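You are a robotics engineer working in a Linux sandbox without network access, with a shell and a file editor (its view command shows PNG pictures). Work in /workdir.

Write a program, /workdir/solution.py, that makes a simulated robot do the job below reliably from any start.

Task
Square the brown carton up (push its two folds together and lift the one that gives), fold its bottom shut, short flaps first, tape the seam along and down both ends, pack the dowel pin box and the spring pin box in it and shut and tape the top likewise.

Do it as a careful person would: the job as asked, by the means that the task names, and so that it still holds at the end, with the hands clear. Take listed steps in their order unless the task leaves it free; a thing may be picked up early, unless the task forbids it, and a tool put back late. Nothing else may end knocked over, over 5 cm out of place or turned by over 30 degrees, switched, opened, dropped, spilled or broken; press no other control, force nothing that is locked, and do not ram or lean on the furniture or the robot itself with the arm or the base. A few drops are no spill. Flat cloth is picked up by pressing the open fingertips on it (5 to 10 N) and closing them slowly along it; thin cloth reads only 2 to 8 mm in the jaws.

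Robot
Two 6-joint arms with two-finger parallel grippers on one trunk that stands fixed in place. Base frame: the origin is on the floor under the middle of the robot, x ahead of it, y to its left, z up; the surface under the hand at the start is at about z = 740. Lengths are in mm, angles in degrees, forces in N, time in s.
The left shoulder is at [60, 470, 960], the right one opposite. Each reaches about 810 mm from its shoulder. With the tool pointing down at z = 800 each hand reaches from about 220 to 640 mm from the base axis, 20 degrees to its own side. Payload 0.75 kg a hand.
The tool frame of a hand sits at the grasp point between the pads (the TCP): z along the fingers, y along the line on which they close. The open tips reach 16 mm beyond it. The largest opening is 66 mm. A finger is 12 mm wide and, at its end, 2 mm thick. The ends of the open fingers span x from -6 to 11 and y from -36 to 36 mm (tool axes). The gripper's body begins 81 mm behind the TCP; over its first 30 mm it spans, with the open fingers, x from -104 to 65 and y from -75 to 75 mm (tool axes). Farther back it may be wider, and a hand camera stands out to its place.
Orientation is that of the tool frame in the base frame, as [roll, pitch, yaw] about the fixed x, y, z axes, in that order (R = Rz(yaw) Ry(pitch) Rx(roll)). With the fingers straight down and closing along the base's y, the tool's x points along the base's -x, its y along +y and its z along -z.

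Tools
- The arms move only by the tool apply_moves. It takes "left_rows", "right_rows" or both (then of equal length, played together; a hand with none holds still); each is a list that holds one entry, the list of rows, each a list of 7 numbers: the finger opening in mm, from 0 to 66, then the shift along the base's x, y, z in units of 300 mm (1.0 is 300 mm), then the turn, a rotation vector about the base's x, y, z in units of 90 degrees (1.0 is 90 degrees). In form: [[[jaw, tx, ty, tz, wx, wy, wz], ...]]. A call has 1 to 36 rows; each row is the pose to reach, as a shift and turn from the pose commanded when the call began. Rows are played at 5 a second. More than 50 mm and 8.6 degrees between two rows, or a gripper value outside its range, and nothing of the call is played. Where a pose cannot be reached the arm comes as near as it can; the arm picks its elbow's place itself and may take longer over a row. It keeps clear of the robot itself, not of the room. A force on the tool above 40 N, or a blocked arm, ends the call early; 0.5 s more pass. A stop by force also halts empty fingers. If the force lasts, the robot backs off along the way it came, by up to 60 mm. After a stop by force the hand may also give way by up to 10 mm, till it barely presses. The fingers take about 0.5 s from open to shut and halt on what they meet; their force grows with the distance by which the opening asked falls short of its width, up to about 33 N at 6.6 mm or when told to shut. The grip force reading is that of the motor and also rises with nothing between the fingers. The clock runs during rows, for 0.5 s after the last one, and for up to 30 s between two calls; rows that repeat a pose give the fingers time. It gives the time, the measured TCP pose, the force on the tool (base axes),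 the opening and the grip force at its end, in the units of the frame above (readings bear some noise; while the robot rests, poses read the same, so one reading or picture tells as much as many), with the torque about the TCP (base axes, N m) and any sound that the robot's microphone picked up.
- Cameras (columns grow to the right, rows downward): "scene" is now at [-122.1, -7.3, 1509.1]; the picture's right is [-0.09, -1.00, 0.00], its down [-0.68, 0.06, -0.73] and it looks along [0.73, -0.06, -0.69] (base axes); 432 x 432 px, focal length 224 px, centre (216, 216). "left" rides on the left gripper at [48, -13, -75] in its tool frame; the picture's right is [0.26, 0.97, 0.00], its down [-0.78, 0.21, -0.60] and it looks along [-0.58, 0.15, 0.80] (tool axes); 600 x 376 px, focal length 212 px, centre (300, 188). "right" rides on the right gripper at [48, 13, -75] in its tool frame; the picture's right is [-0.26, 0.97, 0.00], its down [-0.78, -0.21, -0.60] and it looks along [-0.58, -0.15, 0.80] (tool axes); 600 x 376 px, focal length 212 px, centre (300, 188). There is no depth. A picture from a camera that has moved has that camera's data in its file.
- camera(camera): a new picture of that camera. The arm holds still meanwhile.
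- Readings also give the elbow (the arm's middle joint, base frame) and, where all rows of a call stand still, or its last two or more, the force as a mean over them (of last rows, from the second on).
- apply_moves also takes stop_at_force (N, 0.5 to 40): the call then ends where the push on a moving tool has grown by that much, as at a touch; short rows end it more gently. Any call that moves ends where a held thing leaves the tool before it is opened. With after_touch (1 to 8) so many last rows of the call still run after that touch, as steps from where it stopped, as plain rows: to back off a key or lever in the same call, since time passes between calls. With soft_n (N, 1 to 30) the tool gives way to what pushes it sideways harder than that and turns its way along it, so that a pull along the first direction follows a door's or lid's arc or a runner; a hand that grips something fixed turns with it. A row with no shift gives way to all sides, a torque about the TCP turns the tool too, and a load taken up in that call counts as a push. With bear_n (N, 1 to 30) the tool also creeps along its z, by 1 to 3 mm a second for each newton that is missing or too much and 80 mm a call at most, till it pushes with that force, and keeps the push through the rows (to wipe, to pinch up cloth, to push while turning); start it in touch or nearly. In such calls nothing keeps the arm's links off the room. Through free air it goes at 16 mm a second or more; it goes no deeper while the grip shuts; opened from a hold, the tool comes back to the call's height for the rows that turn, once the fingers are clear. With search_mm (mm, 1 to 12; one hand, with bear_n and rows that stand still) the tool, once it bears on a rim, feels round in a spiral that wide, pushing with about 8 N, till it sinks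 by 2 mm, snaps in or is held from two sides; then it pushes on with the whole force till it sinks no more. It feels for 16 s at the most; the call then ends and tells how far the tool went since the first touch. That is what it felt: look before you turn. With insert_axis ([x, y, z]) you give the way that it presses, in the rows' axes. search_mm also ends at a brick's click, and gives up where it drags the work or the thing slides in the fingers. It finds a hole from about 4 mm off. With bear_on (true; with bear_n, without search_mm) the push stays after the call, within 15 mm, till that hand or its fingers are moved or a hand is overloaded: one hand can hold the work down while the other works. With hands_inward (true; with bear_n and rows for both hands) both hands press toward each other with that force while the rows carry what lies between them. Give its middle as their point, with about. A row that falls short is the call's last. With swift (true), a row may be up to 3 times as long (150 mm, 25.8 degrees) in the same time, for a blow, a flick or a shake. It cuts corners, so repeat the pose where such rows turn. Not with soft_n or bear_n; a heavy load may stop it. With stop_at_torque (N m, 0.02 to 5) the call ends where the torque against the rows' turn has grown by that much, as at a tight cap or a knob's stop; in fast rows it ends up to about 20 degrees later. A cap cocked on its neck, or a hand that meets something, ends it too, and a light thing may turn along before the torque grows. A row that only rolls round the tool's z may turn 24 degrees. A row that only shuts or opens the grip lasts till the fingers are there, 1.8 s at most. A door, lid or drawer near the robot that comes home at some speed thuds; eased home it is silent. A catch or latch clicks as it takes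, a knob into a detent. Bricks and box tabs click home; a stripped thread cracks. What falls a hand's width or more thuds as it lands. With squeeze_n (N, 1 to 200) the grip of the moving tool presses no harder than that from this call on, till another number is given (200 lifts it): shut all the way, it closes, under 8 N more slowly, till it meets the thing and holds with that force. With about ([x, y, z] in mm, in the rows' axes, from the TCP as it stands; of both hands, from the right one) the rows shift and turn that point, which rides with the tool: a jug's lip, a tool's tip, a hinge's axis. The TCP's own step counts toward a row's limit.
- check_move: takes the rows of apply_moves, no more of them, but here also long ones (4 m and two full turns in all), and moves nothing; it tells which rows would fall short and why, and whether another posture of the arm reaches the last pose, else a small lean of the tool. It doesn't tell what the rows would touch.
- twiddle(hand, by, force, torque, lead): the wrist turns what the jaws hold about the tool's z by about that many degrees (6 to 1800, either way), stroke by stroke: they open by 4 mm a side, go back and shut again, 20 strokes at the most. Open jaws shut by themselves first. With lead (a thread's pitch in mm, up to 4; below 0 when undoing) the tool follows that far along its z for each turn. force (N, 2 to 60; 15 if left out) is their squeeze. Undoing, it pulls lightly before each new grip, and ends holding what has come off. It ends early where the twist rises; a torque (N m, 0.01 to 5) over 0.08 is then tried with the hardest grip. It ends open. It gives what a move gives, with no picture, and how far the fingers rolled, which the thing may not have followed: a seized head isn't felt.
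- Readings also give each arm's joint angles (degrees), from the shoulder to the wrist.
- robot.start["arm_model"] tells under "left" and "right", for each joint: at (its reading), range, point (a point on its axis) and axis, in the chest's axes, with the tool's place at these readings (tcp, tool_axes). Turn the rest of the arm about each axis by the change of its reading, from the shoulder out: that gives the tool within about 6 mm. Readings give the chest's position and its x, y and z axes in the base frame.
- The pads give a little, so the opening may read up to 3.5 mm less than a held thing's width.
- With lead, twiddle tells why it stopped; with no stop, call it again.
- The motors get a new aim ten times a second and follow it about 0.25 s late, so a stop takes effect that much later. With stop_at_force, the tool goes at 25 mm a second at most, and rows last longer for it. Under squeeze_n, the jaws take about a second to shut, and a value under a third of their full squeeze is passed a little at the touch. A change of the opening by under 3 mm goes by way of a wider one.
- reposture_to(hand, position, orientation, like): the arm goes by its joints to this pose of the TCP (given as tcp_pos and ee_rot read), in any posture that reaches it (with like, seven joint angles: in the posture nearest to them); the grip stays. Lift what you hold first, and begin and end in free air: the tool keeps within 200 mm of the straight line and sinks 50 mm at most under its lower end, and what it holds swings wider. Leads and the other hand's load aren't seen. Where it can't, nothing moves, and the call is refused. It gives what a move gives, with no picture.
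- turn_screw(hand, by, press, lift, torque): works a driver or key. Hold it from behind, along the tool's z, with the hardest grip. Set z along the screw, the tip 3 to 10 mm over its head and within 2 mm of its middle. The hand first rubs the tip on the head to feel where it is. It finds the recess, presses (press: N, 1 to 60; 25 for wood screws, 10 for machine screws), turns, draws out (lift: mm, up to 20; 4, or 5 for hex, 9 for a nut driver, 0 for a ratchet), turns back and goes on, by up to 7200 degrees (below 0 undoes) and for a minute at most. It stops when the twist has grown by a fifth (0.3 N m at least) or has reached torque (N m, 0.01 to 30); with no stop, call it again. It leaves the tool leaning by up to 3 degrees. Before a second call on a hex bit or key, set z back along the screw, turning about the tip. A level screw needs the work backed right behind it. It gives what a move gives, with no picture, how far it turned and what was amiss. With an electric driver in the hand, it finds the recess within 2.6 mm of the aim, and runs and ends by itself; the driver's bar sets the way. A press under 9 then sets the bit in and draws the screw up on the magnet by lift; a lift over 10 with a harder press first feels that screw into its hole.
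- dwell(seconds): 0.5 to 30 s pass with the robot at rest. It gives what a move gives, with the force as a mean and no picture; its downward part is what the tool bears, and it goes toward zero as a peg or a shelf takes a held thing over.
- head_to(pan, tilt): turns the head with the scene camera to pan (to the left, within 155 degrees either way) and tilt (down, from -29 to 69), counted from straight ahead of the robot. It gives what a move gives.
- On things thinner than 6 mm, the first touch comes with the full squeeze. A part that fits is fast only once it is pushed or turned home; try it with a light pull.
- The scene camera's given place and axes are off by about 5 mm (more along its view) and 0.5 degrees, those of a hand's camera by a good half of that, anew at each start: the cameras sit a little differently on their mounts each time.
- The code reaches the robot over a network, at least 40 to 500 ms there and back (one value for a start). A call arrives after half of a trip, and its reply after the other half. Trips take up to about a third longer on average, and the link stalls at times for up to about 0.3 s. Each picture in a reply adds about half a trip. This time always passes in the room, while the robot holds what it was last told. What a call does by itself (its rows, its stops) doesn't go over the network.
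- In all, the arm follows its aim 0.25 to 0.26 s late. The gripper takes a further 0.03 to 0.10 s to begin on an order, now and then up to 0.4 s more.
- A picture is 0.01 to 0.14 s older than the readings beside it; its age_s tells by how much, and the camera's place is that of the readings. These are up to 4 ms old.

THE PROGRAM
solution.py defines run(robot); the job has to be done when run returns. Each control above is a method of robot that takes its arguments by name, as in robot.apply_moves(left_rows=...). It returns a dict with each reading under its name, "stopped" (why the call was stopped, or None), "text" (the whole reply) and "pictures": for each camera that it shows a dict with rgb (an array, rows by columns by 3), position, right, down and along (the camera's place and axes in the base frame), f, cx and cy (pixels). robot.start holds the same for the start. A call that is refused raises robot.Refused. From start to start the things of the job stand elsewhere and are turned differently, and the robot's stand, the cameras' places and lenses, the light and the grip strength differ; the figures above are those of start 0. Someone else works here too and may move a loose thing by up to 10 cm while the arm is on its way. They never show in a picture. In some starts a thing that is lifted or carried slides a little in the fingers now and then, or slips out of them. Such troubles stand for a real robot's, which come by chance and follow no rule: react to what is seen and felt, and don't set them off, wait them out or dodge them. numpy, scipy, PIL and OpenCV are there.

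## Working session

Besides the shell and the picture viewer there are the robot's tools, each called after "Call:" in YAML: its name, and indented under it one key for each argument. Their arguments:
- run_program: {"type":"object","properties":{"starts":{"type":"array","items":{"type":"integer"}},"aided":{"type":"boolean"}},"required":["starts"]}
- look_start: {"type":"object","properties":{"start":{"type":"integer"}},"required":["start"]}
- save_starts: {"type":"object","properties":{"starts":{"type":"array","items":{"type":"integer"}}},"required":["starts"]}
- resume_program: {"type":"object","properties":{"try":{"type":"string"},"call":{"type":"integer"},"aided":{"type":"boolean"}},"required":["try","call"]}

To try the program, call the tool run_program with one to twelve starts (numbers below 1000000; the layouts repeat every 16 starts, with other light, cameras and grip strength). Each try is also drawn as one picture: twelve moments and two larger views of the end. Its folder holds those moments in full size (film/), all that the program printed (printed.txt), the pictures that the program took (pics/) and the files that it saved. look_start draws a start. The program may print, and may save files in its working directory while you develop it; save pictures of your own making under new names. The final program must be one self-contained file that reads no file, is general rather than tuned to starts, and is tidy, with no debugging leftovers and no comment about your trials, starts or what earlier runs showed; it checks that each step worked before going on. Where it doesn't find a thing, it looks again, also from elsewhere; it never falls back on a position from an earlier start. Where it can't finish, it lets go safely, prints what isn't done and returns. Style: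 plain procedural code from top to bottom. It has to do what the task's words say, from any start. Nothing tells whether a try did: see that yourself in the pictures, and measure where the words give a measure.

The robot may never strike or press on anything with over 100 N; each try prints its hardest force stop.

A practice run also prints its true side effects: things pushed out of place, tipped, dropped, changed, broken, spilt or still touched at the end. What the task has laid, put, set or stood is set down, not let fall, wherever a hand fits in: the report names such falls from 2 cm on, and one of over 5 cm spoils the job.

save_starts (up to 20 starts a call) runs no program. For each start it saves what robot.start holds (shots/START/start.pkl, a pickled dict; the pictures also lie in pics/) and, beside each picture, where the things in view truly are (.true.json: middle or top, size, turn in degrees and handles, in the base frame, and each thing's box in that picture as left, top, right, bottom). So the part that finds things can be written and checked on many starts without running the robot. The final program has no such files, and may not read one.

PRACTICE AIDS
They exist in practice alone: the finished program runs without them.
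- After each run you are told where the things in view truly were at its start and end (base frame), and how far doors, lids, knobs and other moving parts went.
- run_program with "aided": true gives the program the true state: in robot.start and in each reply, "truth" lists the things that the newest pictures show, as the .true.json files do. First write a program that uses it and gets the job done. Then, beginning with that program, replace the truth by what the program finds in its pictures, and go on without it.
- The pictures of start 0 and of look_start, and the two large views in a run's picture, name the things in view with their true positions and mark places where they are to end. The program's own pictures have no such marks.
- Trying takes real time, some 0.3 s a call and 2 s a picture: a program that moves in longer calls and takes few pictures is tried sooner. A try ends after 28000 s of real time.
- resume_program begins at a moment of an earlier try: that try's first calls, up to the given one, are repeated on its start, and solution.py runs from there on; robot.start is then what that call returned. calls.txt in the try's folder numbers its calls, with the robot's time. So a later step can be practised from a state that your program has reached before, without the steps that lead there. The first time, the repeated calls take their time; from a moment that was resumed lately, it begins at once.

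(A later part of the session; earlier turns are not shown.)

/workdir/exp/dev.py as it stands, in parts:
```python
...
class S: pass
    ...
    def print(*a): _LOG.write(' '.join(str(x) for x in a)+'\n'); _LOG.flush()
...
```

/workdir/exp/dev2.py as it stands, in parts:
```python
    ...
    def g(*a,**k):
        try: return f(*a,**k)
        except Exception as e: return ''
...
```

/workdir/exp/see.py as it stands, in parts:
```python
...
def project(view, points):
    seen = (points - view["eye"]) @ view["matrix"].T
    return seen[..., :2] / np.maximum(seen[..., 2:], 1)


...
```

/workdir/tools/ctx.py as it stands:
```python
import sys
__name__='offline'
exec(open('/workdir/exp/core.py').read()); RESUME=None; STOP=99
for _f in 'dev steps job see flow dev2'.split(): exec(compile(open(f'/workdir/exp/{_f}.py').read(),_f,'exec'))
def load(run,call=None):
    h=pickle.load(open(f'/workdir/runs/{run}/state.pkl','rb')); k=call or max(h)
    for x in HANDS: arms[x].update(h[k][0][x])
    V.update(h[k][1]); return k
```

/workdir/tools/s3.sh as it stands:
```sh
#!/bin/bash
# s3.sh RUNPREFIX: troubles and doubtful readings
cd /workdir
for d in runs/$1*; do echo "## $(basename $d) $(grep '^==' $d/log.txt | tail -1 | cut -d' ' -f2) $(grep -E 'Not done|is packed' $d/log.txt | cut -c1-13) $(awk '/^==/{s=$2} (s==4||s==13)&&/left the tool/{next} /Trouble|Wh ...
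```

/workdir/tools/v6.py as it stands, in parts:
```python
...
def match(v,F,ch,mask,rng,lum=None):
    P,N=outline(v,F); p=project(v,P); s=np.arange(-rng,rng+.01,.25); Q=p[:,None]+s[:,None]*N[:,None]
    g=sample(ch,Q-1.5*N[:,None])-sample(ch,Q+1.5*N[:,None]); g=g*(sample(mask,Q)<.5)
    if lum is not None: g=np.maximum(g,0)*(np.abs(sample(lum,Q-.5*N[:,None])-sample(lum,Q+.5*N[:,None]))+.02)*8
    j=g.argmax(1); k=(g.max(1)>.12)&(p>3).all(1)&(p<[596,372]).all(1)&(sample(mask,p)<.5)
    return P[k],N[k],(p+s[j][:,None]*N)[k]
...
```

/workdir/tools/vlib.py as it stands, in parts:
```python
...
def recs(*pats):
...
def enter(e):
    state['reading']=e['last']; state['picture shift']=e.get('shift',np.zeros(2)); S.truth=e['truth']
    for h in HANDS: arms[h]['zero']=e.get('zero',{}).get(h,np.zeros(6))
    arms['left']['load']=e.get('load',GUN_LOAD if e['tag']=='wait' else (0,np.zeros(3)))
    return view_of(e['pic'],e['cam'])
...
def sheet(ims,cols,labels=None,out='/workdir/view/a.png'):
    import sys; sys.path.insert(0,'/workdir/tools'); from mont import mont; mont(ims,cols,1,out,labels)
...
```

Call:
run_program:
  starts: [231,233,235,236,237,239]
  aided: true

```text
start 231: the program ran to its end; ended at 1282 s after 666 calls; force stops 0; side effects: none; picture: runs/094_start231/film.png
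truly, at the start (base frame, mm): dowel pin box middle [618.0, 151.0, 757.0], turned 77.0 degrees; brown carton inside top [273.0, 100.0, 813.0], turned -91.0 degrees; spring pin box middle [618.0, -65.0, 757.0], turned -155.0 degrees; red tape gun middle [415.0, 339.0, 769.0], turned 2.0 degrees; feed unit base middle [562.0, -690.0, 803.0], turned -90.0 degrees; feed roller middle [502.0, -492.0, 759.0], turned 90.0 degrees; short sleeve middle [562.0, -548.0, 763.0], turned 90.0 degrees; brown carton left top flap middle [401.0, 128.0, 748.0], turned to 0.0 degrees (shut 90.0, open 0.0); short sleeve middle [562.0, -832.0, 763.0], turned 90.0 degrees; brown carton left wall middle [318.0, 130.0, 748.0], turned to 2.0 degrees (shut 90.0, open 0.0); brown carton front top flap middle [404.0, 98.0, 742.0], turned to 0.0 degrees (shut 90.0, open 0.0); feed roller middle [502.0, -888.0, 759.0], turned 90.0 degrees; feed roller middle [562.0, -492.0, 759.0], turned 90.0 degrees; bronze bush middle [502.0, -436.0, 757.0], turned 90.0 degrees; toothed pulley middle [622.0, -548.0, 755.0], turned 90.0 degrees; kitting board middle [592.0, -492.0, 756.0], turned -90.0 degrees
truly, at the end (base frame, mm): brown carton middle [391.0, -54.0, 792.0], turned -134.0 degrees; brown carton left top flap middle [384.0, 42.0, 839.0], turned to 90.1 degrees (shut 90.0, open 0.0); brown carton right top flap middle [291.0, -52.0, 839.0], turned to 90.1 degrees (shut 90.0, open 0.0); brown carton back top flap middle [310.0, 18.0, 843.0], turned to 90.0 degrees (shut 90.0, open 0.0); brown carton front top flap middle [365.0, -29.0, 843.0], turned to 90.3 degrees (shut 90.0, open 0.0); brown carton left wall middle [408.0, 68.0, 792.0], turned to 88.1 degrees (shut 90.0, open 0.0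); brown carton right wall middle [267.0, -78.0, 792.0], turned to 88.1 degrees (shut 90.0, open 0.0); brown carton back wall middle [285.0, 43.0, 792.0], turned to 91.9 degrees (shut 90.0, open 0.0); red tape gun middle [407.0, 344.0, 769.0], turned 4.0 degrees
truly, parts that move: brown carton left top flap turns from 90 (shut) to 0 (open) degrees: 0 at the start, -35.3 to 156.5 on the way, 90.1 at the end; brown carton left wall turns from 90 (shut) to 0 (open) degrees: 2 at the start, 2 to 131.4 on the way, 88.1 at the end; brown carton front top flap turns from 90 (shut) to 0 (open) degrees: 0 at the start, -35.5 to 90.4 on the way, 90.3 at the end; brown carton left bottom flap turns from 90 (shut) to 0 (open) degrees: 0 at the start, 0 to 163.8 on the way, 89.7 at the end; brown carton back wall turns from 90 (shut) to 0 (open) degrees: 178 at the start, 48.6 to 178 on the way, 91.9 at the end; brown carton back bottom flap turns from 90 (shut) to 0 (open) degrees: 0 at the start, -7.6 to 90.5 on the way, 90 at the end; brown carton back top flap turns from 90 (shut) to 0 (open) degrees: 0 at the start, -96.9 to 90.4 on the way, 90 at the end; brown carton front bottom flap turns from 90 (shut) to 0 (open) degrees: 0.2 at the start, 0.2 to 90.5 on the way, 90 at the end

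start 233: the program ran to its end; ended at 1313 s after 672 calls; force stops 0; side effects: none; picture: runs/094_start233/film.png
truly, at the start (base frame, mm): dowel pin box middle [655.0, 101.0, 757.0], turned -58.0 degrees; brown carton inside top [383.0, 110.0, 813.0], turned -103.0 degrees; spring pin box middle [597.0, -150.0, 757.0], turned -152.0 degrees; brown carton left bottom flap middle [353.0, 147.0, 748.0], turned to 0.0 degrees (shut 90.0, open 0.0); red tape gun middle [465.0, 339.0, 769.0], turned 2.0 degrees; brown carton left wall middle [433.0, 129.0, 748.0], turned to 2.0 degrees (shut 90.0, open 0.0); brown carton front bottom flap middle [342.0, 119.0, 742.0], turned to 0.0 degrees (shut 90.0, open 0.0); brown carton left top flap middle [514.0, 111.0, 748.0], turned to 0.0 degrees (shut 90.0, open 0.0); brown carton back bottom flap middle [312.0, -18.0, 751.0], turned to 0.0 degrees (shut 90.0, open 0.0); brown carton front top flap middle [511.0, 81.0, 742.0], turned to 0.0 degrees (shut 90.0, open 0.0); brown carton back wall middle [396.0, -37.0, 751.0], turned to 178.0 degrees (shut 90.0, open 0.0); brown carton back top flap middle [480.0, -56.0, 751.0], turned to 0.0 degrees (shut 90.0, open 0.0)
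truly, at the end (base frame, mm): brown carton middle [385.0, -47.0, 792.0], turned -135.0 degrees; brown carton left top flap middle [380.0, 47.0, 836.0], turned to 95.6 degrees (shut 90.0, open 0.0); brown carton back top flap middle [305.0, 25.0, 843.0], turned to 90.0 degrees (shut 90.0, open 0.0); brown carton right top flap middle [284.0, -44.0, 838.0], turned to 91.5 degrees (shut 90.0, open 0.0); brown carton front top flap middle [360.0, -22.0, 843.0], turned to 90.5 degrees (shut 90.0, open 0.0); brown carton left wall middle [404.0, 73.0, 792.0], turned to 87.5 degrees (shut 90.0, open 0.0); brown carton right wall middle [260.0, -70.0, 792.0], turned to 87.5 degrees (shut 90.0, open 0.0); brown carton back wall middle [280.0, 51.0, 792.0], turned to 92.5 degrees (shut 90.0, open 0.0); red tape gun middle [460.0, 344.0, 769.0], turned -1.0 degrees
truly, parts that move: brown carton left bottom flap turns from 90 (shut) to 0 (open) degrees: 0 at the start, 0 to 168.1 on the way, 89.7 at the end; brown carton left wall turns from 90 (shut) to 0 (open) degrees: 2 at the start, 2 to 135 on the way, 87.5 at the end; brown carton front bottom flap turns from 90 (shut) to 0 (open) degrees: 0 at the start, 0 to 90.5 on the way, 90 at the end; brown carton left top flap turns from 90 (shut) to 0 (open) degrees: 0 at the start, -41.2 to 164.5 on the way, 95.6 at the end; brown carton back bottom flap turns from 90 (shut) to 0 (open) degrees: 0 at the start, -5.8 to 90.5 on the way, 90 at the end; brown carton front top flap turns from 90 (shut) to 0 (open) degrees: 0 at the start, -36.8 to 90.5 on the way, 90.5 at the end; brown carton back wall turns from 90 (shut) to 0 (open) degrees: 178 at the start, 45 to 178 on the way, 92.5 at the end; brown carton back top flap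 turns from 90 (shut) to 0 (open) degrees: 0 at the start, -102.8 to 90.4 on the way, 90 at the end

start 235: the program ran to its end; ended at 1367 s after 692 calls; force stops 0; side effects: none; picture: runs/094_start235/film.png
truly, at the start (base frame, mm): brown carton middle [399.0, 108.0, 742.0], turned -91.0 degrees; dowel pin box middle [597.0, 185.0, 757.0], turned 27.0 degrees; brown carton inside top [355.0, 109.0, 813.0], turned -91.0 degrees; spring pin box middle [570.0, -1.0, 757.0], turned -54.0 degrees; brown carton back bottom flap middle [311.0, -30.0, 751.0], turned to 0.0 degrees (shut 90.0, open 0.0); brown carton back wall middle [397.0, -32.0, 751.0], turned to 178.0 degrees (shut 90.0, open 0.0); red tape gun middle [422.0, 395.0, 769.0], turned 4.0 degrees; brown carton back top flap middle [484.0, -33.0, 751.0], turned to 0.0 degrees (shut 90.0, open 0.0); brown carton left bottom flap middle [317.0, 140.0, 748.0], turned to 0.0 degrees (shut 90.0, open 0.0); brown carton left wall middle [400.0, 138.0, 748.0], turned to 2.0 degrees (shut 90.0, open 0.0); brown carton front bottom flap middle [313.0, 109.0, 742.0], turned to 0.0 degrees (shut 90.0, open 0.0); brown carton left top flap middle [482.0, 137.0, 748.0], turned to 0.0 degrees (shut 90.0, open 0.0); brown carton front top flap middle [486.0, 107.0, 742.0], turned to 0.0 degrees (shut 90.0, open 0.0); feed roller middle [502.0, -392.0, 759.0], turned 90.0 degrees
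truly, at the end (base frame, mm): brown carton middle [384.0, -46.0, 792.0], turned -135.0 degrees; brown carton left top flap middle [379.0, 48.0, 839.0], turned to 91.0 degrees (shut 90.0, open 0.0); brown carton right top flap middle [283.0, -43.0, 838.0], turned to 91.8 degrees (shut 90.0, open 0.0); brown carton front top flap middle [358.0, -21.0, 843.0], turned to 90.4 degrees (shut 90.0, open 0.0); brown carton back top flap middle [303.0, 26.0, 843.0], turned to 90.0 degrees (shut 90.0, open 0.0); brown carton left wall middle [403.0, 75.0, 792.0], turned to 87.3 degrees (shut 90.0, open 0.0); brown carton right wall middle [258.0, -69.0, 792.0], turned to 87.3 degrees (shut 90.0, open 0.0); brown carton back wall middle [278.0, 52.0, 792.0], turned to 92.7 degrees (shut 90.0, open 0.0)
truly, parts that move: brown carton back bottom flap turns from 90 (shut) to 0 (open) degrees: 0 at the start, -6.9 to 90.4 on the way, 90 at the end; brown carton back wall turns from 90 (shut) to 0 (open) degrees: 178 at the start, 45 to 178 on the way, 92.7 at the end; brown carton back top flap turns from 90 (shut) to 0 (open) degrees: 0 at the start, -97.1 to 90.4 on the way, 90 at the end; brown carton left bottom flap turns from 90 (shut) to 0 (open) degrees: 0 at the start, 0 to 163.4 on the way, 89.7 at the end; brown carton left wall turns from 90 (shut) to 0 (open) degrees: 2 at the start, 2 to 135 on the way, 87.3 at the end; brown carton front bottom flap turns from 90 (shut) to 0 (open) degrees: 0 at the start, 0 to 90.5 on the way, 90 at the end; brown carton left top flap turns from 90 (shut) to 0 (open) degrees: 0 at the start, -38 to 167.6 on the way, 91 at the end; brown carton front top flap turns from 90 (shut) to 0 (open) degrees: 0 at the start, -36.8 to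 90.4 on the way, 90.4 at the end

start 236: the program ran to its end; ended at 1889 s after 946 calls; force stops 10, the hardest at 40 N; side effects: none; picture: runs/094_start236/film.png
truly, at the start (base frame, mm): brown carton middle [359.0, 224.0, 742.0], turned -72.0 degrees; dowel pin box middle [608.0, 69.0, 757.0], turned 130.0 degrees; brown carton inside top [316.0, 210.0, 813.0], turned -72.0 degrees; spring pin box middle [575.0, 235.0, 757.0], turned 94.0 degrees; feed unit base middle [562.0, -590.0, 803.0], turned -90.0 degrees; bronze bush middle [502.0, -448.0, 757.0], turned 90.0 degrees; short sleeve middle [562.0, -732.0, 763.0], turned 90.0 degrees; short sleeve middle [562.0, -448.0, 763.0], turned 90.0 degrees; red tape gun middle [415.0, 439.0, 769.0], turned 2.0 degrees; feed roller middle [502.0, -392.0, 759.0], turned 90.0 degrees; brown carton left top flap middle [428.0, 278.0, 748.0], turned to 0.0 degrees (shut 90.0, open 0.0); brown carton left wall middle [349.0, 253.0, 748.0], turned to 2.0 degrees (shut 90.0, open 0.0); feed roller middle [562.0, -392.0, 759.0], turned 90.0 degrees; toothed pulley middle [622.0, -732.0, 755.0], turned 90.0 degrees; brown carton front top flap middle [441.0, 251.0, 742.0], turned to 0.0 degrees (shut 90.0, open 0.0); toothed pulley middle [622.0, -448.0, 755.0], turned 90.0 degrees
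truly, at the end (base frame, mm): brown carton middle [404.0, -62.0, 792.0], turned -133.0 degrees; spring pin box middle [364.0, -5.0, 763.0], turned 139.0 degrees; brown carton back top flap middle [316.0, 14.0, 866.0], turned to 50.5 degrees (shut 90.0, open 0.0); brown carton front top flap middle [384.0, -43.0, 866.0], turned to 50.4 degrees (shut 90.0, open 0.0); brown carton left top flap middle [396.0, 33.0, 838.0], turned to 92.0 degrees (shut 90.0, open 0.0); brown carton right top flap middle [304.0, -62.0, 840.0], turned to 88.1 degrees (shut 90.0, open 0.0); brown carton left wall middle [419.0, 60.0, 792.0], turned to 88.2 degrees (shut 90.0, open 0.0); brown carton back wall middle [296.0, 33.0, 792.0], turned to 91.8 degrees (shut 90.0, open 0.0); brown carton right wall middle [280.0, -89.0, 792.0], turned to 88.2 degrees (shut 90.0, open 0.0); brown carton left bottom flap middle [396.0, 33.0, 745.0], turned to 89.7 degrees (shut 90.0, open 0.0)
truly, parts that move: brown carton left top flap turns from 90 (shut) to 0 (open) degrees: 0 at the start, -37.2 to 158.1 on the way, 92 at the end; brown carton left wall turns from 90 (shut) to 0 (open) degrees: 2 at the start, 2 to 134.5 on the way, 88.2 at the end; brown carton front top flap turns from 90 (shut) to 0 (open) degrees: 0 at the start, -35.6 to 90.4 on the way, 50.4 at the end; brown carton left bottom flap turns from 90 (shut) to 0 (open) degrees: 0 at the start, 0 to 164.9 on the way, 89.7 at the end; brown carton front bottom flap turns from 90 (shut) to 0 (open) degrees: 0 at the start, 0 to 90.5 on the way, 90 at the end; brown carton back top flap turns from 90 (shut) to 0 (open) degrees: 0 at the start, -97.1 to 90.4 on the way, 50.5 at the end; brown carton back wall turns from 90 (shut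) to 0 (open) degrees: 178 at the start, 45.5 to 178 on the way, 91.8 at the end; brown carton back bottom flap turns from 90 (shut) to 0 (open) degrees: 0 at the start, -6 to 90.5 on the way, 90 at the end

start 237: the program ran to its end; ended at 1334 s after 687 calls; force stops 0; side effects: none; picture: runs/094_start237/film.png
truly, at the start (base frame, mm): dowel pin box middle [599.0, 84.0, 757.0], turned -143.0 degrees; brown carton inside top [295.0, 67.0, 813.0], turned -102.0 degrees; spring pin box middle [577.0, -148.0, 757.0], turned 90.0 degrees; bronze bush middle [502.0, -882.0, 757.0], turned 90.0 degrees; feed unit base middle [562.0, -740.0, 803.0], turned -90.0 degrees; brown carton left wall middle [345.0, 87.0, 748.0], turned to 2.0 degrees (shut 90.0, open 0.0); red tape gun middle [425.0, 292.0, 769.0], turned 2.0 degrees; short sleeve middle [562.0, -882.0, 763.0], turned 90.0 degrees; brown carton left top flap middle [425.0, 70.0, 748.0], turned to 0.0 degrees (shut 90.0, open 0.0); feed roller middle [502.0, -938.0, 759.0], turned 90.0 degrees; bronze bush middle [502.0, -598.0, 757.0], turned 90.0 degrees; brown carton left bottom flap middle [264.0, 104.0, 748.0], turned to 0.0 degrees (shut 90.0, open 0.0); brown carton front top flap middle [423.0, 40.0, 742.0], turned to 0.0 degrees (shut 90.0, open 0.0); brown carton front bottom flap middle [254.0, 75.0, 742.0], turned to 0.0 degrees (shut 90.0, open 0.0); toothed pulley middle [622.0, -882.0, 755.0], turned 90.0 degrees; bronze bush middle [502.0, -994.0, 757.0], turned 90.0 degrees
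truly, at the end (base frame, mm): brown carton middle [381.0, -51.0, 792.0], turned -135.0 degrees; brown carton left top flap middle [377.0, 44.0, 839.0], turned to 90.1 degrees (shut 90.0, open 0.0); brown carton right top flap middle [280.0, -47.0, 838.0], turned to 92.2 degrees (shut 90.0, open 0.0); brown carton front top flap middle [356.0, -25.0, 843.0], turned to 90.4 degrees (shut 90.0, open 0.0); brown carton back top flap middle [301.0, 22.0, 843.0], turned to 90.0 degrees (shut 90.0, open 0.0); brown carton left wall middle [401.0, 70.0, 792.0], turned to 87.3 degrees (shut 90.0, open 0.0); brown carton right wall middle [256.0, -73.0, 792.0], turned to 87.3 degrees (shut 90.0, open 0.0); brown carton back wall middle [276.0, 47.0, 792.0], turned to 92.7 degrees (shut 90.0, open 0.0); red tape gun middle [422.0, 298.0, 769.0], turned 3.0 degrees
truly, parts that move: brown carton left wall turns from 90 (shut) to 0 (open) degrees: 2 at the start, 2 to 135 on the way, 87.3 at the end; brown carton left top flap turns from 90 (shut) to 0 (open) degrees: 0 at the start, -31.4 to 151.1 on the way, 90.1 at the end; brown carton left bottom flap turns from 90 (shut) to 0 (open) degrees: 0 at the start, 0 to 156.6 on the way, 89.7 at the end; brown carton front top flap turns from 90 (shut) to 0 (open) degrees: 0 at the start, -36.2 to 90.4 on the way, 90.4 at the end; brown carton front bottom flap turns from 90 (shut) to 0 (open) degrees: 0 at the start, 0 to 90.4 on the way, 90 at the end; brown carton back top flap turns from 90 (shut) to 0 (open) degrees: 0 at the start, -94.4 to 90.4 on the way, 90 at the end; brown carton back wall turns from 90 (shut) to 0 (open) degrees: 178 at the start, 45 to 178 on the way, 92.7 at the end; brown carton back bottom flap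 turns from 90 (shut) to 0 (open) degrees: 0 at the start, -6.3 to 90.5 on the way, 89.9 at the end

start 239: the program ran to its end; ended at 1442 s after 714 calls; force stops 0; side effects: none; picture: runs/094_start239/film.png
truly, at the start (base frame, mm): dowel pin box middle [588.0, 194.0, 757.0], turned -9.0 degrees; brown carton inside top [343.0, 121.0, 813.0], turned -56.0 degrees; spring pin box middle [557.0, -144.0, 757.0], turned 173.0 degrees; red tape gun middle [452.0, 336.0, 769.0], turned -1.0 degrees; brown carton back bottom flap middle [386.0, -18.0, 751.0], turned to 0.0 degrees (shut 90.0, open 0.0); brown carton back wall middle [458.0, 30.0, 751.0], turned to 178.0 degrees (shut 90.0, open 0.0); brown carton left top flap middle [432.0, 217.0, 748.0], turned to 0.0 degrees (shut 90.0, open 0.0); brown carton front bottom flap middle [308.0, 98.0, 742.0], turned to 0.0 degrees (shut 90.0, open 0.0); brown carton left bottom flap middle [295.0, 125.0, 748.0], turned to 0.0 degrees (shut 90.0, open 0.0); brown carton front top flap middle [452.0, 194.0, 742.0], turned to 0.0 degrees (shut 90.0, open 0.0); brown carton back top flap middle [530.0, 78.0, 751.0], turned to 0.0 degrees (shut 90.0, open 0.0); brown carton left wall middle [363.0, 171.0, 748.0], turned to 2.0 degrees (shut 90.0, open 0.0)
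truly, at the end (base frame, mm): brown carton middle [372.0, -41.0, 792.0], turned -135.0 degrees; brown carton left top flap middle [367.0, 53.0, 839.0], turned to 90.1 degrees (shut 90.0, open 0.0); brown carton back top flap middle [291.0, 30.0, 843.0], turned to 90.0 degrees (shut 90.0, open 0.0); brown carton front top flap middle [347.0, -16.0, 843.0], turned to 90.4 degrees (shut 90.0, open 0.0); brown carton right top flap middle [271.0, -39.0, 837.0], turned to 93.5 degrees (shut 90.0, open 0.0); brown carton left wall middle [390.0, 80.0, 792.0], turned to 87.3 degrees (shut 90.0, open 0.0); brown carton back wall middle [266.0, 55.0, 792.0], turned to 92.7 degrees (shut 90.0, open 0.0); brown carton right wall middle [247.0, -66.0, 792.0], turned to 87.3 degrees (shut 90.0, open 0.0); red tape gun middle [456.0, 337.0, 769.0], turned -3.0 degrees
truly, parts that move: brown carton back bottom flap turns from 90 (shut) to 0 (open) degrees: 0 at the start, -7 to 90.5 on the way, 90 at the end; brown carton back wall turns from 90 (shut) to 0 (open) degrees: 178 at the start, 45.6 to 178 on the way, 92.7 at the end; brown carton left top flap turns from 90 (shut) to 0 (open) degrees: 0 at the start, -37.1 to 144.1 on the way, 90.1 at the end; brown carton front bottom flap turns from 90 (shut) to 0 (open) degrees: 0 at the start, 0 to 90.4 on the way, 90 at the end; brown carton left bottom flap turns from 90 (shut) to 0 (open) degrees: 0 at the start, 0 to 163.1 on the way, 89.7 at the end; brown carton front top flap turns from 90 (shut) to 0 (open) degrees: 0 at the start, -36.2 to 90.4 on the way, 90.4 at the end; brown carton back top flap turns from 90 (shut) to 0 (open) degrees: 0 at the start, -96.9 to 90.5 on the way, 90 at the end; brown carton left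 wall turns from 90 (shut) to 0 (open) degrees: 2 at the start, 2 to 134.4 on the way, 87.3 at the end
```

```bash
cd /workdir; tools/s3.sh 094 800; python tools/sl.py 094
```

```text
## 094_start231 16 The carton is 6:T 0 0.59 0.61;11: in (18,2,-11) [(20,8)763, (-47,-292)757];12: news 44;12: news 17;12: in (-40,-4,-11) [(20,8)763, (-40,1)764];15:T 0 0.56 0.57;
## 094_start233 16 The carton is 6:T 0 0.70 0.61;11: news 18;11: news 14;11: in (-31,-4,-11) [(112,-326)757, (-32,-2)764];12: in (32,-19,-11) [(32,-1)764, (-36,-2)764];15:T 0 0.69 0.69;
## 094_start235 16 The carton is 6:T 0 0.61 0.73;11: in (20,-13,-11) [(24,2)763, (12,-240)757];12: news 35;12: news 29;12: in (-37,2,-11) [(25,1)763, (-38,8)764];15:T 2 0.66 0.69;
## 094_start236 16 The carton is 6:T 3 0.60 0.65;6:! the tape is not all there;6: at call 309;6:T 0 0.57 0.64;11: in (20,-7,-11) [(80,-286)757, (22,-4)763];12: in (-38,-12,-11) [(-41,-1)764, (21,-5)763];15: [722] Fl;15: [723] Fl;15: [724] Fl;15: [725] Fl;15: [726] Fl;15:T 7 0.55 02;15:! the tape is not all there;15: at call 790;15: [876] Fl;15: [877] Fl;15: [878] Fl;15: [879] Fl;15: [880] Fl;15:T 8 0.52 01;
## 094_start237 16 The carton is 6:T 0 0.58 0.49;11: news 19;11: news 28;11: in (-19,0,-11) [(132,-283)757, (-21,4)763];12: in (37,-15,-11) [(36,10)764, (-23,4)763];15:T 0 0.54 0.55;
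## 094_start239 16 The carton is 0: cal left 0.76 [-5.8 -1.8 -6.5 -2.8];0: cal left 0.76 [-4.6 -0. -4.9 -0.6];6:T 0 0.50 0.60;11: [456] slipr;11:! slipr;11: at pack_box stow_box call 456;11: in (-24,-2,-11) [(214,-275)757, (-27,2)764];12: in (38,-4,-11) [(38,5)764, (-27,1)764];15:T 0 0.56 0.62;
094_start231 | g238:-8 239:-19 240:-26 246:-20 288:-8 | b442:5 | b483:6 | g598:-11 599:-21 600:-28 605:-23 647:-11
094_start233 | g239:-8 240:-19 247:-13 286:-19 290:-9 | b446:8 | b485:6 | g603:-7 604:-17 608:-12 651:-18 653:-8
094_start235 | g236:-9 237:-22 241:-13 244:-19 265:-14 284:-22 287:-9 | b458:7 | b505:7 | g621:-9 622:-24 625:-17 650:-12 668:-24 673:-10
094_start236 | g237:-11 238:-20 292:-10 | g342:-10 343:-20 393:-9 | b531:0 | b571:4 | g710:-11 711:-20 773:-8 | g864:-9 865:-19 924:-12 927:-2
094_start237 | g233:-10 234:-18 237:-25 275:-20 277:-26 284:-18 285:-10 | b437:7 | b504:3 | g617:-11 618:-19 627:-25 652:-20 668:-11
094_start239 | g235:-12 236:-26 240:-19 283:-29 286:-13 | b454:11 | b482:11 | b523:3 | g643:-10 644:-26 647:-19 680:-12 686:-17 691:-28 692:-19 695:-4
```

```bash
cd /workdir && awk '/^== 15/{p=1} p' runs/094_start236/log.txt | cut -c1-130 | head -48; echo; awk '/^== 11/{p=1} /^== 12/{p=0} p' runs/094_start239/log.txt | cut -c1-120 | head -22; grep -n "def gs" -A6 exp/steps.py
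```

```text
== 15 taping the top @639
    [0 F17 g213 th88 w(0,0,-2)] [3 F12 g213 th88 w(0,0,-2)] [6 F4 g213 th88 w(0,0,-1)] [9 F10 g213 th88 w(0,0,-2)] [11 F6 g213 th8
   fit (351,-19,45,92,92,53,90,50) 0.00 | e(-1,-2,0) z792 th88 bt=50 ft=50 lt=92 rt=88
    [0 F10 g214 th88 w(0,0,-1)] [3 F5 g214 th88 w(0,0,-2)] [6 F9 g213 th88 w(0,0,-3)] (16,-17,-4)
   fit (350,-17,46,93,92,53,89,51) 0.00 | e(-1,-2,0) z792 th88 bt=50 ft=50 lt=92 rt=88
   gun (321,419,769) 8 e(-3,-2,1)
[700] bar: R (361,-1,861) d(-3,-1,5) F(5,5,14)
      C(351,-16,792) a(69,72,0) c(0,0,100) th88 bt=90 fb=90 ft=87 lt=92 rt=90
   closer (2,2,-3) -1 (6764,7083)
[710] gun: L (371,423,760) d(-2,-5,1) F(-3,1,5) o22.1
   lifted 21.7 20.7 (142,35,130)(-2,-1,1)
[715] (90, 45, 10, 25)b(0,-1,-1) felt(90,26,46) true(81,34,53) al10 gz(-7,-2)
   hold (135,18,132) (4,0,2) true (140,12,132)(2,-1,1) (13646,14061)
[718] (-115, 60, 78, 25)b(0,1,-2) felt(-115,24,62) true(-102,27,58) al81 gz(-3,-2)
   hold (137,33,131) (1,0,4) true (139,35,133)(-1,-2,2) (7977,8586)
[721] (-140, -56, 94, -4)b(1,3,-2) felt(-141,-7,-54) true(-138,-7,-53) al94 gz(-3,-2)
   [722] STOP stopped in row 5 (left hand): the force on the tool passed its limit at 40 N (the readings
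   [723] STOP stopped in row 6 (left hand): the force on the tool passed its limit at 40 N (the readings
[723] (-112, -54, 94, -4)b(0,0,0) felt(-120,-1,-78) true(-116,3,-75) al96 gz(-6,0)
   [724] STOP stopped in row 4 (left hand): the force on the tool passed its limit at 40 N (the readings
   [725] STOP stopped in row 5 (left hand): the force on the tool passed its limit at 40 N (the readings
[725] (-86, -46, 94, -4)b(0,0,0) felt(-118,1,-83) true(-117,0,-81) al95 gz(-2,0)
   [726] STOP stopped in row 4 (left hand): the force on the tool passed its limit at 40 N (the readings
   ~rip
[727] (-86, -46, 94, -4)b(20,4,-14) felt(-96,-8,-32) true(-116,-10,-34) al85 gz(-2,-3)
   ~rip
[728] (-86, -2, 94, -4)b(13,9,-19) felt(-89,-13,17) true(-110,-17,14) al85 gz(-1,-4)
[729] (-86, 6, 94, -4)b(4,10,-21) felt(-80,-14,27) true(-78,-17,26) al93 gz(-1,-4)
[730] (-76, -8, 78)b(6,13,-30) felt(-72,-13,22) true(-77,-11,20) al76 gz(-3,-3)
[731] (-70, -8, 78)b(8,13,-30) felt(-68,-13,22) true(-73,-12,21) al76 gz(-3,-3)
[732] (-70, -8, 78)b(5,11,-28) felt(-65,-11,30) true(-70,-8,29) al77 gz(-3,-2)
[733] (-70, -8, 78)b(4,12,-26) felt(-64,-12,37) true(-70,-8,36) al76 gz(-3,-2)
[734] (-35, -8, 78)b(4,8,-15) felt(-39,-8,33) true(-42,-5,32) al77 gz(-3,-1)
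[738] hold: R (334,-103,880) d(0,5,28) F(0,-1,4)
      C(351,-15,792) a(69,72,0) c(0,0,100) th88 bt=68 ft=68
[739] (-15, -8, 68)b(4,12,-22) felt(-19,-12,40) true(-25,-7,39) al67 gz(-4,-1)
   ~snap
[740] (5, -8, 54)b(4,8,-20) felt(1,-8,39) true(-9,-2,38) al53 gz(-4,1)
[741] (25, -8, 38)b(4,8,-22) felt(21,-8,40) true(8,-2,42) al37 gz(-5,1)
[742] (45, -8, 22)b(1,9,-23) felt(44,-9,45) true(29,-1,50) al21 gz(-7,2)
[743] (62, -8, 8)b(2,8,-22) felt(60,-8,51) true(46,-2,57) al8 gz(-8,2)
[744] (76, -8, 4)b(1,9,-22) felt(75,-9,57) true(61,-2,65) al4 gz(-8,2)
[745] (84, -8, 4)b(1,8,-23) felt(83,-8,59) true(68,0,64) al4 gz(-8,2)
[746] (92, -8, 4)b(1,7,-21) felt(91,-7,57) true(76,-1,65) al4 gz(-8,2)
[747] (100, -8, 4)b(1,7,-22) felt(99,-7,57) true(84,1,64) al4 gz(-7,2)
[748] (108, -8, 4)b(1,7,-22) felt(107,-7,58) true(92,0,65) al4 gz(-8,2)
[749] (116, -8, 4)b(1,8,-21) felt(115,-8,57) true(101,-1,63) al4 gz(-8,2)
[750] (124, -8, 4)b(0,7,-23) felt(124,-7,59) true(109,1,64) al4 gz(-7,2)

== 11 packing the first box @411
   box dow (591,192,774) e(3,-2,-4)
   box spr (561,-138,776) e(4,6,0)
   plan spr right (530,-170) 38
   box dow (592,192,774) e(4,-2,-3)
   box spr (527,-175,775) e(4,6,1)
   plan spr right (527,-175) 49
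   closer (-1,-5,1) -1 (2746,2864)
[454] shut: R (528,-177,772) d(-3,4,3) F(-16,-10,2) o44.4
   [456] STOP stopped in row 10 (right hand): the held thing left the tool; the commanded pose is now th
Trouble while packing the first box: stopped in row 10 (right hand): the held thing left the tool; the commanded pose is
    at pack_box:1978 stow_box:1253 move:276 play:384 call 456
   fit (327,-35,93,91,-18,-56,-14,-17) 0.02 | e(2,0,0) z792 th87 bt=-55 ft=-18 lt=-18 rt=-17
   box dow (592,192,774) e(4,-2,-3)
   box spr (513,-186,774) e(-10,1,1)
   plan spr right (513,-186) 40
   closer (13,-1,1) -1 (1895,2143)
[482] shut: R (527,-186,772) d(-3,2,3) F(0,0,7) o44.6
[489] 12: R (319,-67,796) d(-5,-1,3) F(1,1,3) o44.6
[490] 5: R (318,-58,789) d(-5,-1,4) F(-8,-13,0) o44.6
[491] -2: R (318,-57,781) d(-5,0,3) F(-4,-8,1) o44.6
   fit (327,-35,93,91,-18,-56,-13,-18) 0.01 | e(2,0,0) z792 th87 bt=-55 ft=-18 lt=-18 rt=-17
27:def gs(carton,tag,hold):
28-    r=gun_true(); p,R=felt('left'); t=carton[1][:,0]; A=np.array([t,np.cross(Z,t),Z]); c=cart()[0]+TOP*Z
29-    ro,G=r
30-    print(f"[{S.call}] {tag} felt{I(A@(p+R@hold[0]-carton[0]-TOP*Z))} true{I(A@(ro-c))} al{np.degrees(np.arctan2(-G[2,0],-G[:,0]@t)):.0f} gz{I(np.degrees([G[:,2]@t,G[2,2]]))}")
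31-def true_gun():
32-    g=S.truth['red tape gun']; R=rz(g['yaw']-2); return vec(*g['handles'][0]),R
33-def true_box(n):
```

```bash
cd /workdir && grep -n "def dbg_carry" -A8 exp/steps.py | cut -c1-220; awk '/^== 15/{p=1} p' runs/094_start236/log.txt | sed -n '2p;4p'; for s in 231 233 235 237 239; do awk '/^== 15/{p=1} p' runs/094_start$s/log.txt | sed -n '2,3p' | sed -E 's/.*\] \(/(/' | cut -c1-50 | tr '\n' ' '; echo; done; cat tools/u2.py; python tools/u2.py 094_start236 672 686 left
```

```text
38:def dbg_carry(k,pose,n):
39-    p,R,th=cart(); R=R if R[:,0]@pose[1][:,0]>0 else R@rz(180); a=pose[1][:,0]
40-    F=(reading('left','force')-reading('right','force'))@a/2
41-    S.line=(S.line if k else '   ')+f" [{k} F{F:.0f} g{(tip_of('left')-tip_of('right'))@a:.0f} th{th:.0f} w{I(np.degrees(rotvec(R@pose[1].T)))}]"*(k%3==0 or k==n-1)
42-    if k==n-1 or (tip_of('left')-tip_of('right'))@a<190: print(S.line,I(p-pose[0]))
43-
44-def hang_true():
45-    ro,G=gun_true(); p,R=felt('left'); return I(R.T@(ro-p))+I(np.degrees(rotvec(R.T@G@GUN_HOLD[1].T)))
46-def see_hold():
    [0 F17 g213 th88 w(0,0,-2)] [3 F12 g213 th88 w(0,0,-2)] [6 F4 g213 th88 w(0,0,-1)] [9 F10 g213 th88 w(0,0,-2)] [11 F6 g213 th88 w(0,0,-2)] (20,-17,-4)
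    [0 F10 g214 th88 w(0,0,-1)] [3 F5 g214 th88 w(0,0,-2)] [6 F9 g213 th88 w(0,0,-3)] (16,-17,-4)
(4,-5,-4)    fit (335,-3,46,92,90,55,87,50) 0.00 | e(-2,2,0) 
(-2,2,-4)    fit (329,2,45,94,94,51,88,51) 0.00 | e(-2,-1,0) 
(-2,3,-4)    fit (328,2,45,94,91,54,87,50) 0.00 | e(-3,-1,0) 
(-5,-3,-4)    fit (330,1,45,92,91,53,88,51) 0.00 | e(1,3,1) z 
(-12,6,-4)    fit (324,7,44,94,87,54,89,52) 0.00 | e(2,1,0) z 
exec(open('/workdir/tools/ctx.py').read())
import glob
d=sorted(glob.glob(f'/workdir/runs/{sys.argv[1]}*'))[-1]; D=pickle.load(open(d+'/reads.pkl','rb')); Hs=pickle.load(open(d+'/state.pkl','rb')); h=sys.argv[4]
for k in range(int(sys.argv[2]),int(sys.argv[3])+1):
    r=D.get(k)
    if not r or 'left_tcp_pos' not in r: continue
    state['reading']=r; arms[h].update(Hs[k][0][h]); a=arms[h]
    print(k,'goal',I(goal_of(h)[0]),'lag',I(lag(h)),'dq',a['q']-joints(h),'way',a['way'],'bias',a['bias'],'q',I(a['q']))
672 goal (447,78,834) lag (1,0,0) dq [-0.   0.3 -0.6 -0.2  0.3 -0.2] way [ 1. -1.  1.  1. -1.  1.] bias [0. 0. 0. 0. 0. 0.] q (37,51,56,26,79,-106)
673 goal (424,55,834) lag (-9,-9,3) dq [ 1.3 -0.4  0.1  0.1 -0.   0.1] way [ 1. -1.  1.  1. -1.  1.] bias [0. 0. 0. 0. 0. 0.] q (40,50,58,26,77,-103)
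674 goal (424,55,834) lag (-9,-9,2) dq [ 1.2 -0.1 -0.1  0.3  0.1  0. ] way [ 1. -1.  1.  1. -1.  1.] bias [0. 0. 0. 0. 0. 0.] q (40,50,58,26,77,-103)
675 goal (424,55,834) lag (-8,-9,1) dq [ 1.2  0.  -0.2  0.3  0.  -0.1] way [ 1. -1.  1.  1. -1.  1.] bias [0. 0. 0. 0. 0. 0.] q (40,50,58,26,77,-103)
676 goal (424,55,835) lag (-8,-7,-1) dq [ 1.   0.3 -0.3  0.4  0.2 -0.1] way [ 1.  -1.   0.7  0.9 -0.3  1. ] bias [0. 0. 0. 0. 0. 0.] q (40,50,58,26,77,-103)
677 goal (403,79,835) lag (-5,-6,0) dq [ 0.6  0.   0.1  0.8 -0.3  0.3] way [-1. -1.  1.  1. -1. -1.] bias [0. 0. 0. 0. 0. 0.] q (40,42,74,28,69,-105)
678 goal (403,79,835) lag (-5,-6,0) dq [ 0.7  0.1 -0.1  0.7 -0.2  0.3] way [-1. -1.  1.  1. -1. -1.] bias [0. 0. 0. 0. 0. 0.] q (40,42,74,28,69,-105)
679 goal (403,79,835) lag (-5,-7,0) dq [ 0.7  0.2 -0.1  0.7 -0.2  0.2] way [-1. -1.  1.  1. -1. -1.] bias [0. 0. 0. 0. 0. 0.] q (40,42,74,28,69,-105)
680 goal (407,84,834) lag (-1,-3,-3) dq [ 0.3  0.4  0.   0.4 -0.6 -0.2] way [-1.   0.1  0.3  0.4  1.  -1. ] bias [0. 0. 0. 0. 0. 0.] q (39,42,74,27,69,-105)
681 goal (424,103,834) lag (0,0,-2) dq [ 0.   0.2 -0.1  0.  -0.   0.1] way [-1.  1. -1. -1.  1. -1.] bias [0. 0. 0. 0. 0. 0.] q (36,42,73,27,71,-107)
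682 goal (437,118,834) lag (0,-1,-1) dq [ 0.1  0.3 -0.2  0.  -0.   0.2] way [-1.  1. -1. -1.  1. -1.] bias [0. 0. 0. 0. 0. 0.] q (34,43,72,27,72,-109)
683 goal (437,118,1010) lag (-2,0,3) dq [ 0.  -0.5  0.4  0.3 -0.1  0. ] way [-1.  -0.8 -1.   0.3  1.   1. ] bias [0. 0. 0. 0. 0. 0.] q (34,35,52,25,97,-96)
684 goal (356,271,1093) lag (4,1,2) dq [-0.3  0.2 -0.6 -0.1 -0.2 -0.3] way [-1.  -1.   1.   0.3  1.   1. ] bias [0. 0. 0. 0. 0. 0.] q (20,0,88,25,97,-96)
686 goal (356,271,1093) lag (4,0,2) dq [-0.2  0.3 -0.8 -0.1 -0.1 -0.4] way [-1.  -1.   1.   0.3  1.   1. ] bias [0. 0. 0. 0. 0. 0.] q (20,0,88,25,97,-96)
```

```bash
cd /workdir && grep -h "   tape " runs/094_start23[56]/log.txt | head -4| cut -c1-140; awk '/^== 6/{p=1} /Trouble/{p=0} p' runs/094_start236/log.txt | grep -v '^   fit\|^    \[' | cut -c1-100 | sed -n '9,40p' | sed -E 's/ gz.*//; s/felt\([^)]*\) //' | tr '\n' ' ' | tr -s ' '; cat > tools/v12.py <<'EOF'
# v12.py RUN...: pictures of the tape checks
exec(open('/workdir/tools/vlib.py').read())
ims=[];L=[]
for a in sys.argv[1:]:
    R=recs(a)
    for i,e in enumerate(R):
        if e['tag']=='seam_taped' and e['cam']=='left':
            s=R[i-1]; v=enter(s); c=project(v,s['cart'][0]).astype(int)
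            ims+=[cv2.resize(s['pic']['rgb'][c[1]-36:c[1]+28,c[0]-40:c[0]+40,::-1],None,fx=3.5,fy=3.5,interpolation=cv2.INTER_CUBIC),cv2.resize(e['pic']['rgb'][:,:,::-1],(357,224))]; L+=[e['run'][-3:]+' '+str(e['stage']),'']
sheet(ims[:12],4,L[:12])
EOF
python tools/v12.py 094_start235 094_start236
```

```text
   tape (-11,-6,-2,4,11,16,22,29,37,42,48,53,59) (9,9,7,4,3,3,0) gaps 0 near 0.61 far 0.73
   tape (-6,-3,1,7,14,18,24,31,37,41,47,53,57) (5,4,3,1,-1,-2,-3) gaps 2 near 0.66 far 0.69
   tape (18,20,26,30,34,40,43,47,54,50,5,0,4) (-1,-2,-6,-7,-8,-11,-10) gaps 3 near 0.60 far 0.65
   tape (16,19,25,30,35,39,44,49,52,55,58,59,66) (-1,-2,-4,-7,-8,-10,-10) gaps 0 near 0.57 far 0.64
 hold (136,17,131) (4,1,2) true (139,14,132)(1,-1,1) (15069,15585) [245] (-115, 60, 78, 25)b(-1,-1,-1) true(-97,28,60) al82 hold (134,35,132) (0,-1,3) true (135,35,129)(-2,-2,1) (8249,8737) [248] (-140, -56, 94, -4)b(0,1,-1) true(-138,-2,-60) al94 [249] (-112, -54, 94, -4)b(7,-3,3) true(-116,-2,-61) al94 [250] (-86, -46, 94, -4)b(16,-5,3) true(-117,-1,-58) al87 [251] (-86, -46, 94, -4)b(18,-5,2) true(-117,0,-57) al86 [252] (-86, -46, 94, -4)b(18,-5,2) true(-117,-1,-57) al85 ~rip [253] (-86, -2, 94, -4)b(18,-4,1) true(-117,0,-12) al85 [254] (-86, 6, 94, -4)b(17,-3,-1) true(-116,-1,-2) al85 ~rip [255] (-86, 14, 94, -4)b(14,-3,0) true(-112,-2,5) al86 [256] (-86, 22, 94, -4)b(4,0,-1) true(-80,-3,16) al94 ~rip [257] (-76, -8, 78)b(1,8,-27) true(-74,-7,12) al77 [258] (-70, -8, 78)b(6,8,-27) true(-74,-7,12) al76 [259] (-70, -8, 78)b(1,2,-20) true(-70,0,13) al76 ~rip [260] (-35, -8, 78)b(7,6,-19) true(-51,0,12) al76 [264] hold: R (297,-85,930) d(0,1,12) F(5,3,18) C(314,6,861) a(70,71,0) c(0,0,-100) th87 bb=90 fb=90 rb=93 ~rip [265] (-15, -8, 68)b(8,5,-17) true(-32,3,12) al65 ~rip [266] (5, -8, 54)b(6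,4,-15) true(-16,5,12) al51 ~rip [267] (25, -8, 38)b(6,4,-13) true(1,5,11) al34 ~rip, rip [268] (45, -8, 22)b(5,3,-13) true(23,3,12) al18 ~rip [269] (62, -8, 8)b(1,3,-12) true(44,3,12) al5 
```

View /workdir/view/a.png

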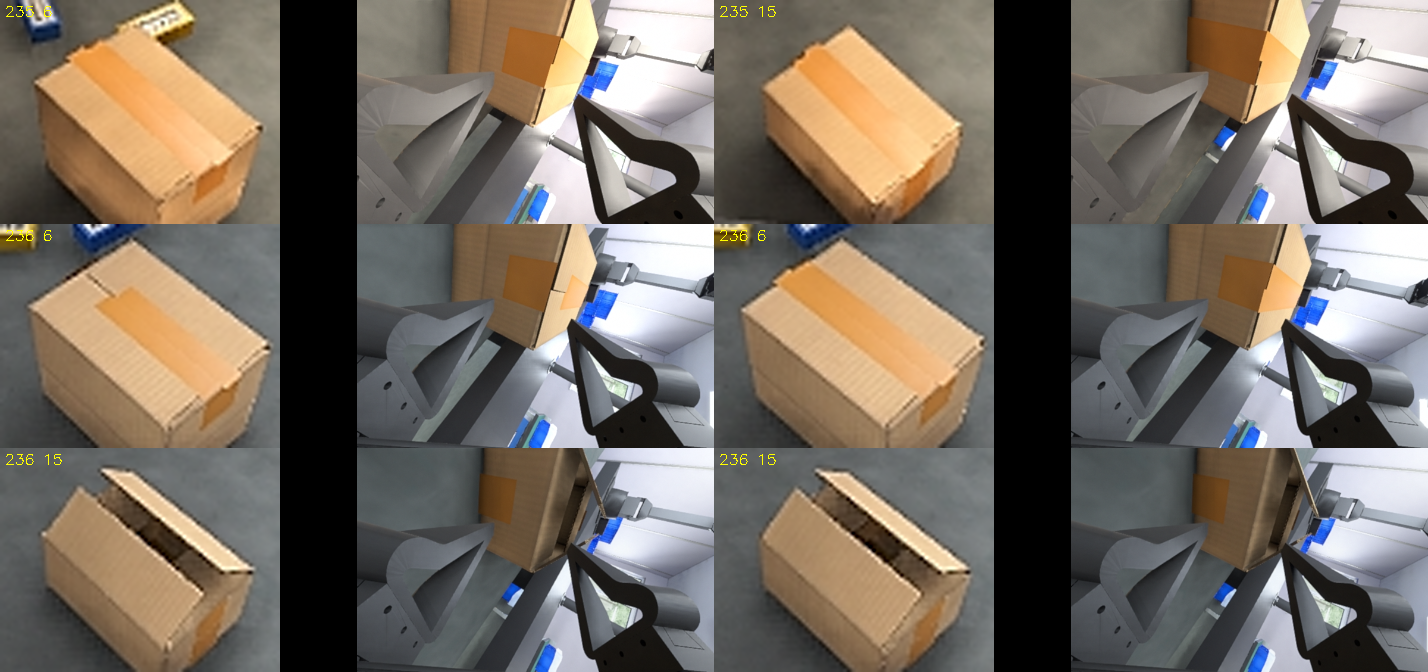

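```bash
cd /workdir && cat > tools/tp.py <<'EOF'
# tp.py RUNPREFIX: per tape pass, give and sounds along the way
import re,sys,glob
for d in sorted(glob.glob(f'/workdir/runs/{sys.argv[1]}*')):
    s='';snd=''
    for l in open(d+'/log.txt'):
        if l.startswith('=='): st=l.split()[1]
        if l.strip().startswith('~'): snd+='r'*l.count('rip')+'S'*l.count('snap')+'T'*l.count('thud')
        m=re.match(r'\[\d+\] \((-?\d+), (-?\d+), (\d+).*?\)b\((-?\d+),(-?\d+),(-?\d+)\).*true\((-?\d+),(-?\d+),(-?\d+)',l)
        if m:
            a,z,p,b0,b1,b2,t0,t1,t2=map(int,m.groups())
            if (a,z,p)==(90,45,10): s=''; snd=''
            elif a==-86 and z in(-46,-2): s+=f' n{b0}{snd}'
            elif z==-8 and a>-76: s+=f' {t0}:{-b2}{snd}'
            elif a==102: s+=f' f{-b0}{snd}'
            else: s+=snd and ' .'+snd
            snd=''
        if l.startswith('   tape'): print(d[-3:],st,s[:230],'G',l.split()[-5])
EOF
python tools/tp.py 094 | head -12
```

```text
231 6  n20r n18r .r -82:16 -46:16rr -28:16r -11:18r 7:16r 32:15r 52:16r 69:16r 76:16r 83:15 91:16r 100:15 112:9 119:3 f17r f15rr .S G 0
231 15  n20r n12r .r -83:12 -83:18 -48:18r -28:19rr -14:18r 7:16r 32:16r 54:18rr 69:15r 76:15 84:15 93:15r 102:14 111:8 119:2 f18r f18rr .S G 0
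233 6  n20r n17rr .r -83:18 -51:18r -30:16r -15:17r 9:13rr 32:16r 54:16rr 71:16r 78:16 86:16 95:15r 104:15 113:8 120:2 f17r f13rr .S G 0
233 15  n19r n17r .r -104:15 -105:19 -71:18r -48:15rr -29:13r -5:12r 25:14rr 49:13r 66:13r 73:13r 81:13 89:13r 97:13 108:9 117:2 f21r f15 f14r .rS .S G 0
235 6  n21r n16rr -82:16 -49:16r -28:16rr -12:18r 7:16r 32:16r 54:16rr 68:16 76:16r 84:16 92:16r 101:16 113:10 119:3 f20r f14 f14rr .S G 0
235 15  n21r n16rr .r -82:16 -48:16r -27:16rr -15:15 3:14rr 28:15r 48:15r 63:15r 71:15r 78:15 87:15r 95:15 106:12 113:6 f24r f14 f14rr .S G 2
236 6  n16 n18 n18 n18r .r .r -74:27 -70:20 -51:19r -32:17r -16:15r 1:13r 23:13rr 44:12r 59:11 67:11 75:12 81:11 90:11 98:11 110:8 117:4 f15rS f13r .S G 3
236 6  n15 n18r n20 n20rr .r .r -70:21 -49:20r -31:19r -11:19rr 5:13r 29:15r 52:15r 66:14r 74:14r 82:14 90:14r 99:13 109:9 118:2 f15r f13r .S G 0
236 15  n0 n20r n13r -73:30 -70:28 -70:26 -42:15 -25:22 -9:20S 8:22 29:23 46:22 61:22 68:23 76:21 84:22 92:22 101:21 109:23 116:22 123:22 132:22 140:20 148:21 156:21 f0 f0 f-1 G 7
236 15  n0 n19 n10r -74:27 -69:25 -70:26 -45:17 -26:22 -6:23S 14:22 35:24 53:23 66:23 75:23 83:22 92:23 99:23 106:23 115:23 122:22 132:23 138:23 146:23 155:24 163:23 f0 f0 f-1 G 8
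237 6  n16r n18 n19 n15rr .r -74:16 -73:19 -48:19r -30:18rr -12:19r 0:13 24:16rr 45:14r 60:14r 68:14 76:14r 84:14 92:14r 100:14 111:10 121:2 f16r f16r .S G 0
237 15  n17r n18 n6r .r -78:14 -78:17 -47:17r -29:18r -18:15 -3:13r 22:14rr 45:13r 60:14r 67:14 75:13r 83:14 91:14r 99:14 110:9 119:1 f18r f15 f14rrS .S G 0
```

```bash
cd /workdir && cat > /tmp/a.py <<'EOF'
import pickle,sys
D=pickle.load(open('runs/093_start225/reads.pkl','rb'))
ks=[k for k,r in D.items() if r.get('stopped')]
for k in range(ks[0]-2,ks[0]+3):
    r=D[k]; g=r['truth']['red tape gun']; print(k,r.get('time_s'),r.get('left_tcp_pos'),r.get('left_opening'),r.get('left_grip_force'),g['centre'],g['yaw'],g['tilt'],g.get('handles'),(r.get('stopped') or '')[:60],r.get('heard',''))
D=pickle.load(open('runs/094_start239/reads.pkl','rb'))
for k in range(454,458):
    r=D[k]; g=r['truth']['spring pin box']; print(k,r.get('time_s'),r.get('right_tcp_pos'),r.get('right_opening'),g['centre'],g['yaw'],g['tilt'],r.get('heard',''))
EOF
python /tmp/a.py; ls runs/093_start225/film | tail -2; grep -n "def gun_true" -A7 exp/steps.py | cut -c1-200
```

```text
77 122.0 [367.1, 120.4, 767.1] 21.8 21.3 [415.0, 141.0, 769.0] 1.0 0 [[322.0, 123.0, 769.0]]  
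78 126.2 [368.2, 120.4, 896.7] 21.8 20.8 [417.0, 141.0, 876.0] 1.0 31 [[337.0, 123.0, 924.0]]  
79 128.3 [369.8, 119.3, 988.7] 0.1 16.0 [328.0, 124.0, 801.0] 13.0 90 [[236.0, 103.0, 816.0]] stopped in row 8 (left hand): the held thing left the tool;  
80 129.6 [368.2, 119.6, 987.0] 0.1 15.9 [328.0, 124.0, 801.0] 13.0 90 [[236.0, 103.0, 816.0]]  
81 131.2 [359.3, 121.3, 1031.0] 0.1 16.1 [328.0, 124.0, 801.0] 13.0 90 [[236.0, 103.0, 816.0]]  
454 898.6 [528.1, -177.2, 772.1] 44.4 [525.0, -178.0, 757.0] 173.0 0 
455 None None None [525.0, -178.0, 757.0] 173.0 0 
456 902.0 [527.3, -178.1, 892.8] 0.2 [523.0, -187.0, 757.0] 174.0 0 
457 903.6 [527.3, -178.1, 891.6] 0.2 [523.0, -187.0, 757.0] 174.0 0 
10_184s.png
11_197s.png
11:def gun_true():
12-    g=S.truth.get('red tape gun')
13-    if not g or 'handles' not in g: return None
14-    C=np.array(g['centre'],float); H=np.array(g['handles'][0],float); gy=-pose_of('left')[1][:,1]
15-    gx=unit(C-H-20*gy); G0=np.column_stack([gx,unit(gy-gx*(gx@gy)),unit(np.cross(gx,gy))])
16-    f=lambda w:(lambda G:np.r_[G@vec(93,20,0)-(C-H),(np.degrees(np.arccos(G[2,2]))-g['tilt'])*2,5*(G[:,1]-gy)])(matrix(w)@G0)
17-    G=matrix(least_squares(f,np.zeros(3)).x)@G0
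18-    return H+G@vec(236,-26,0),G
```

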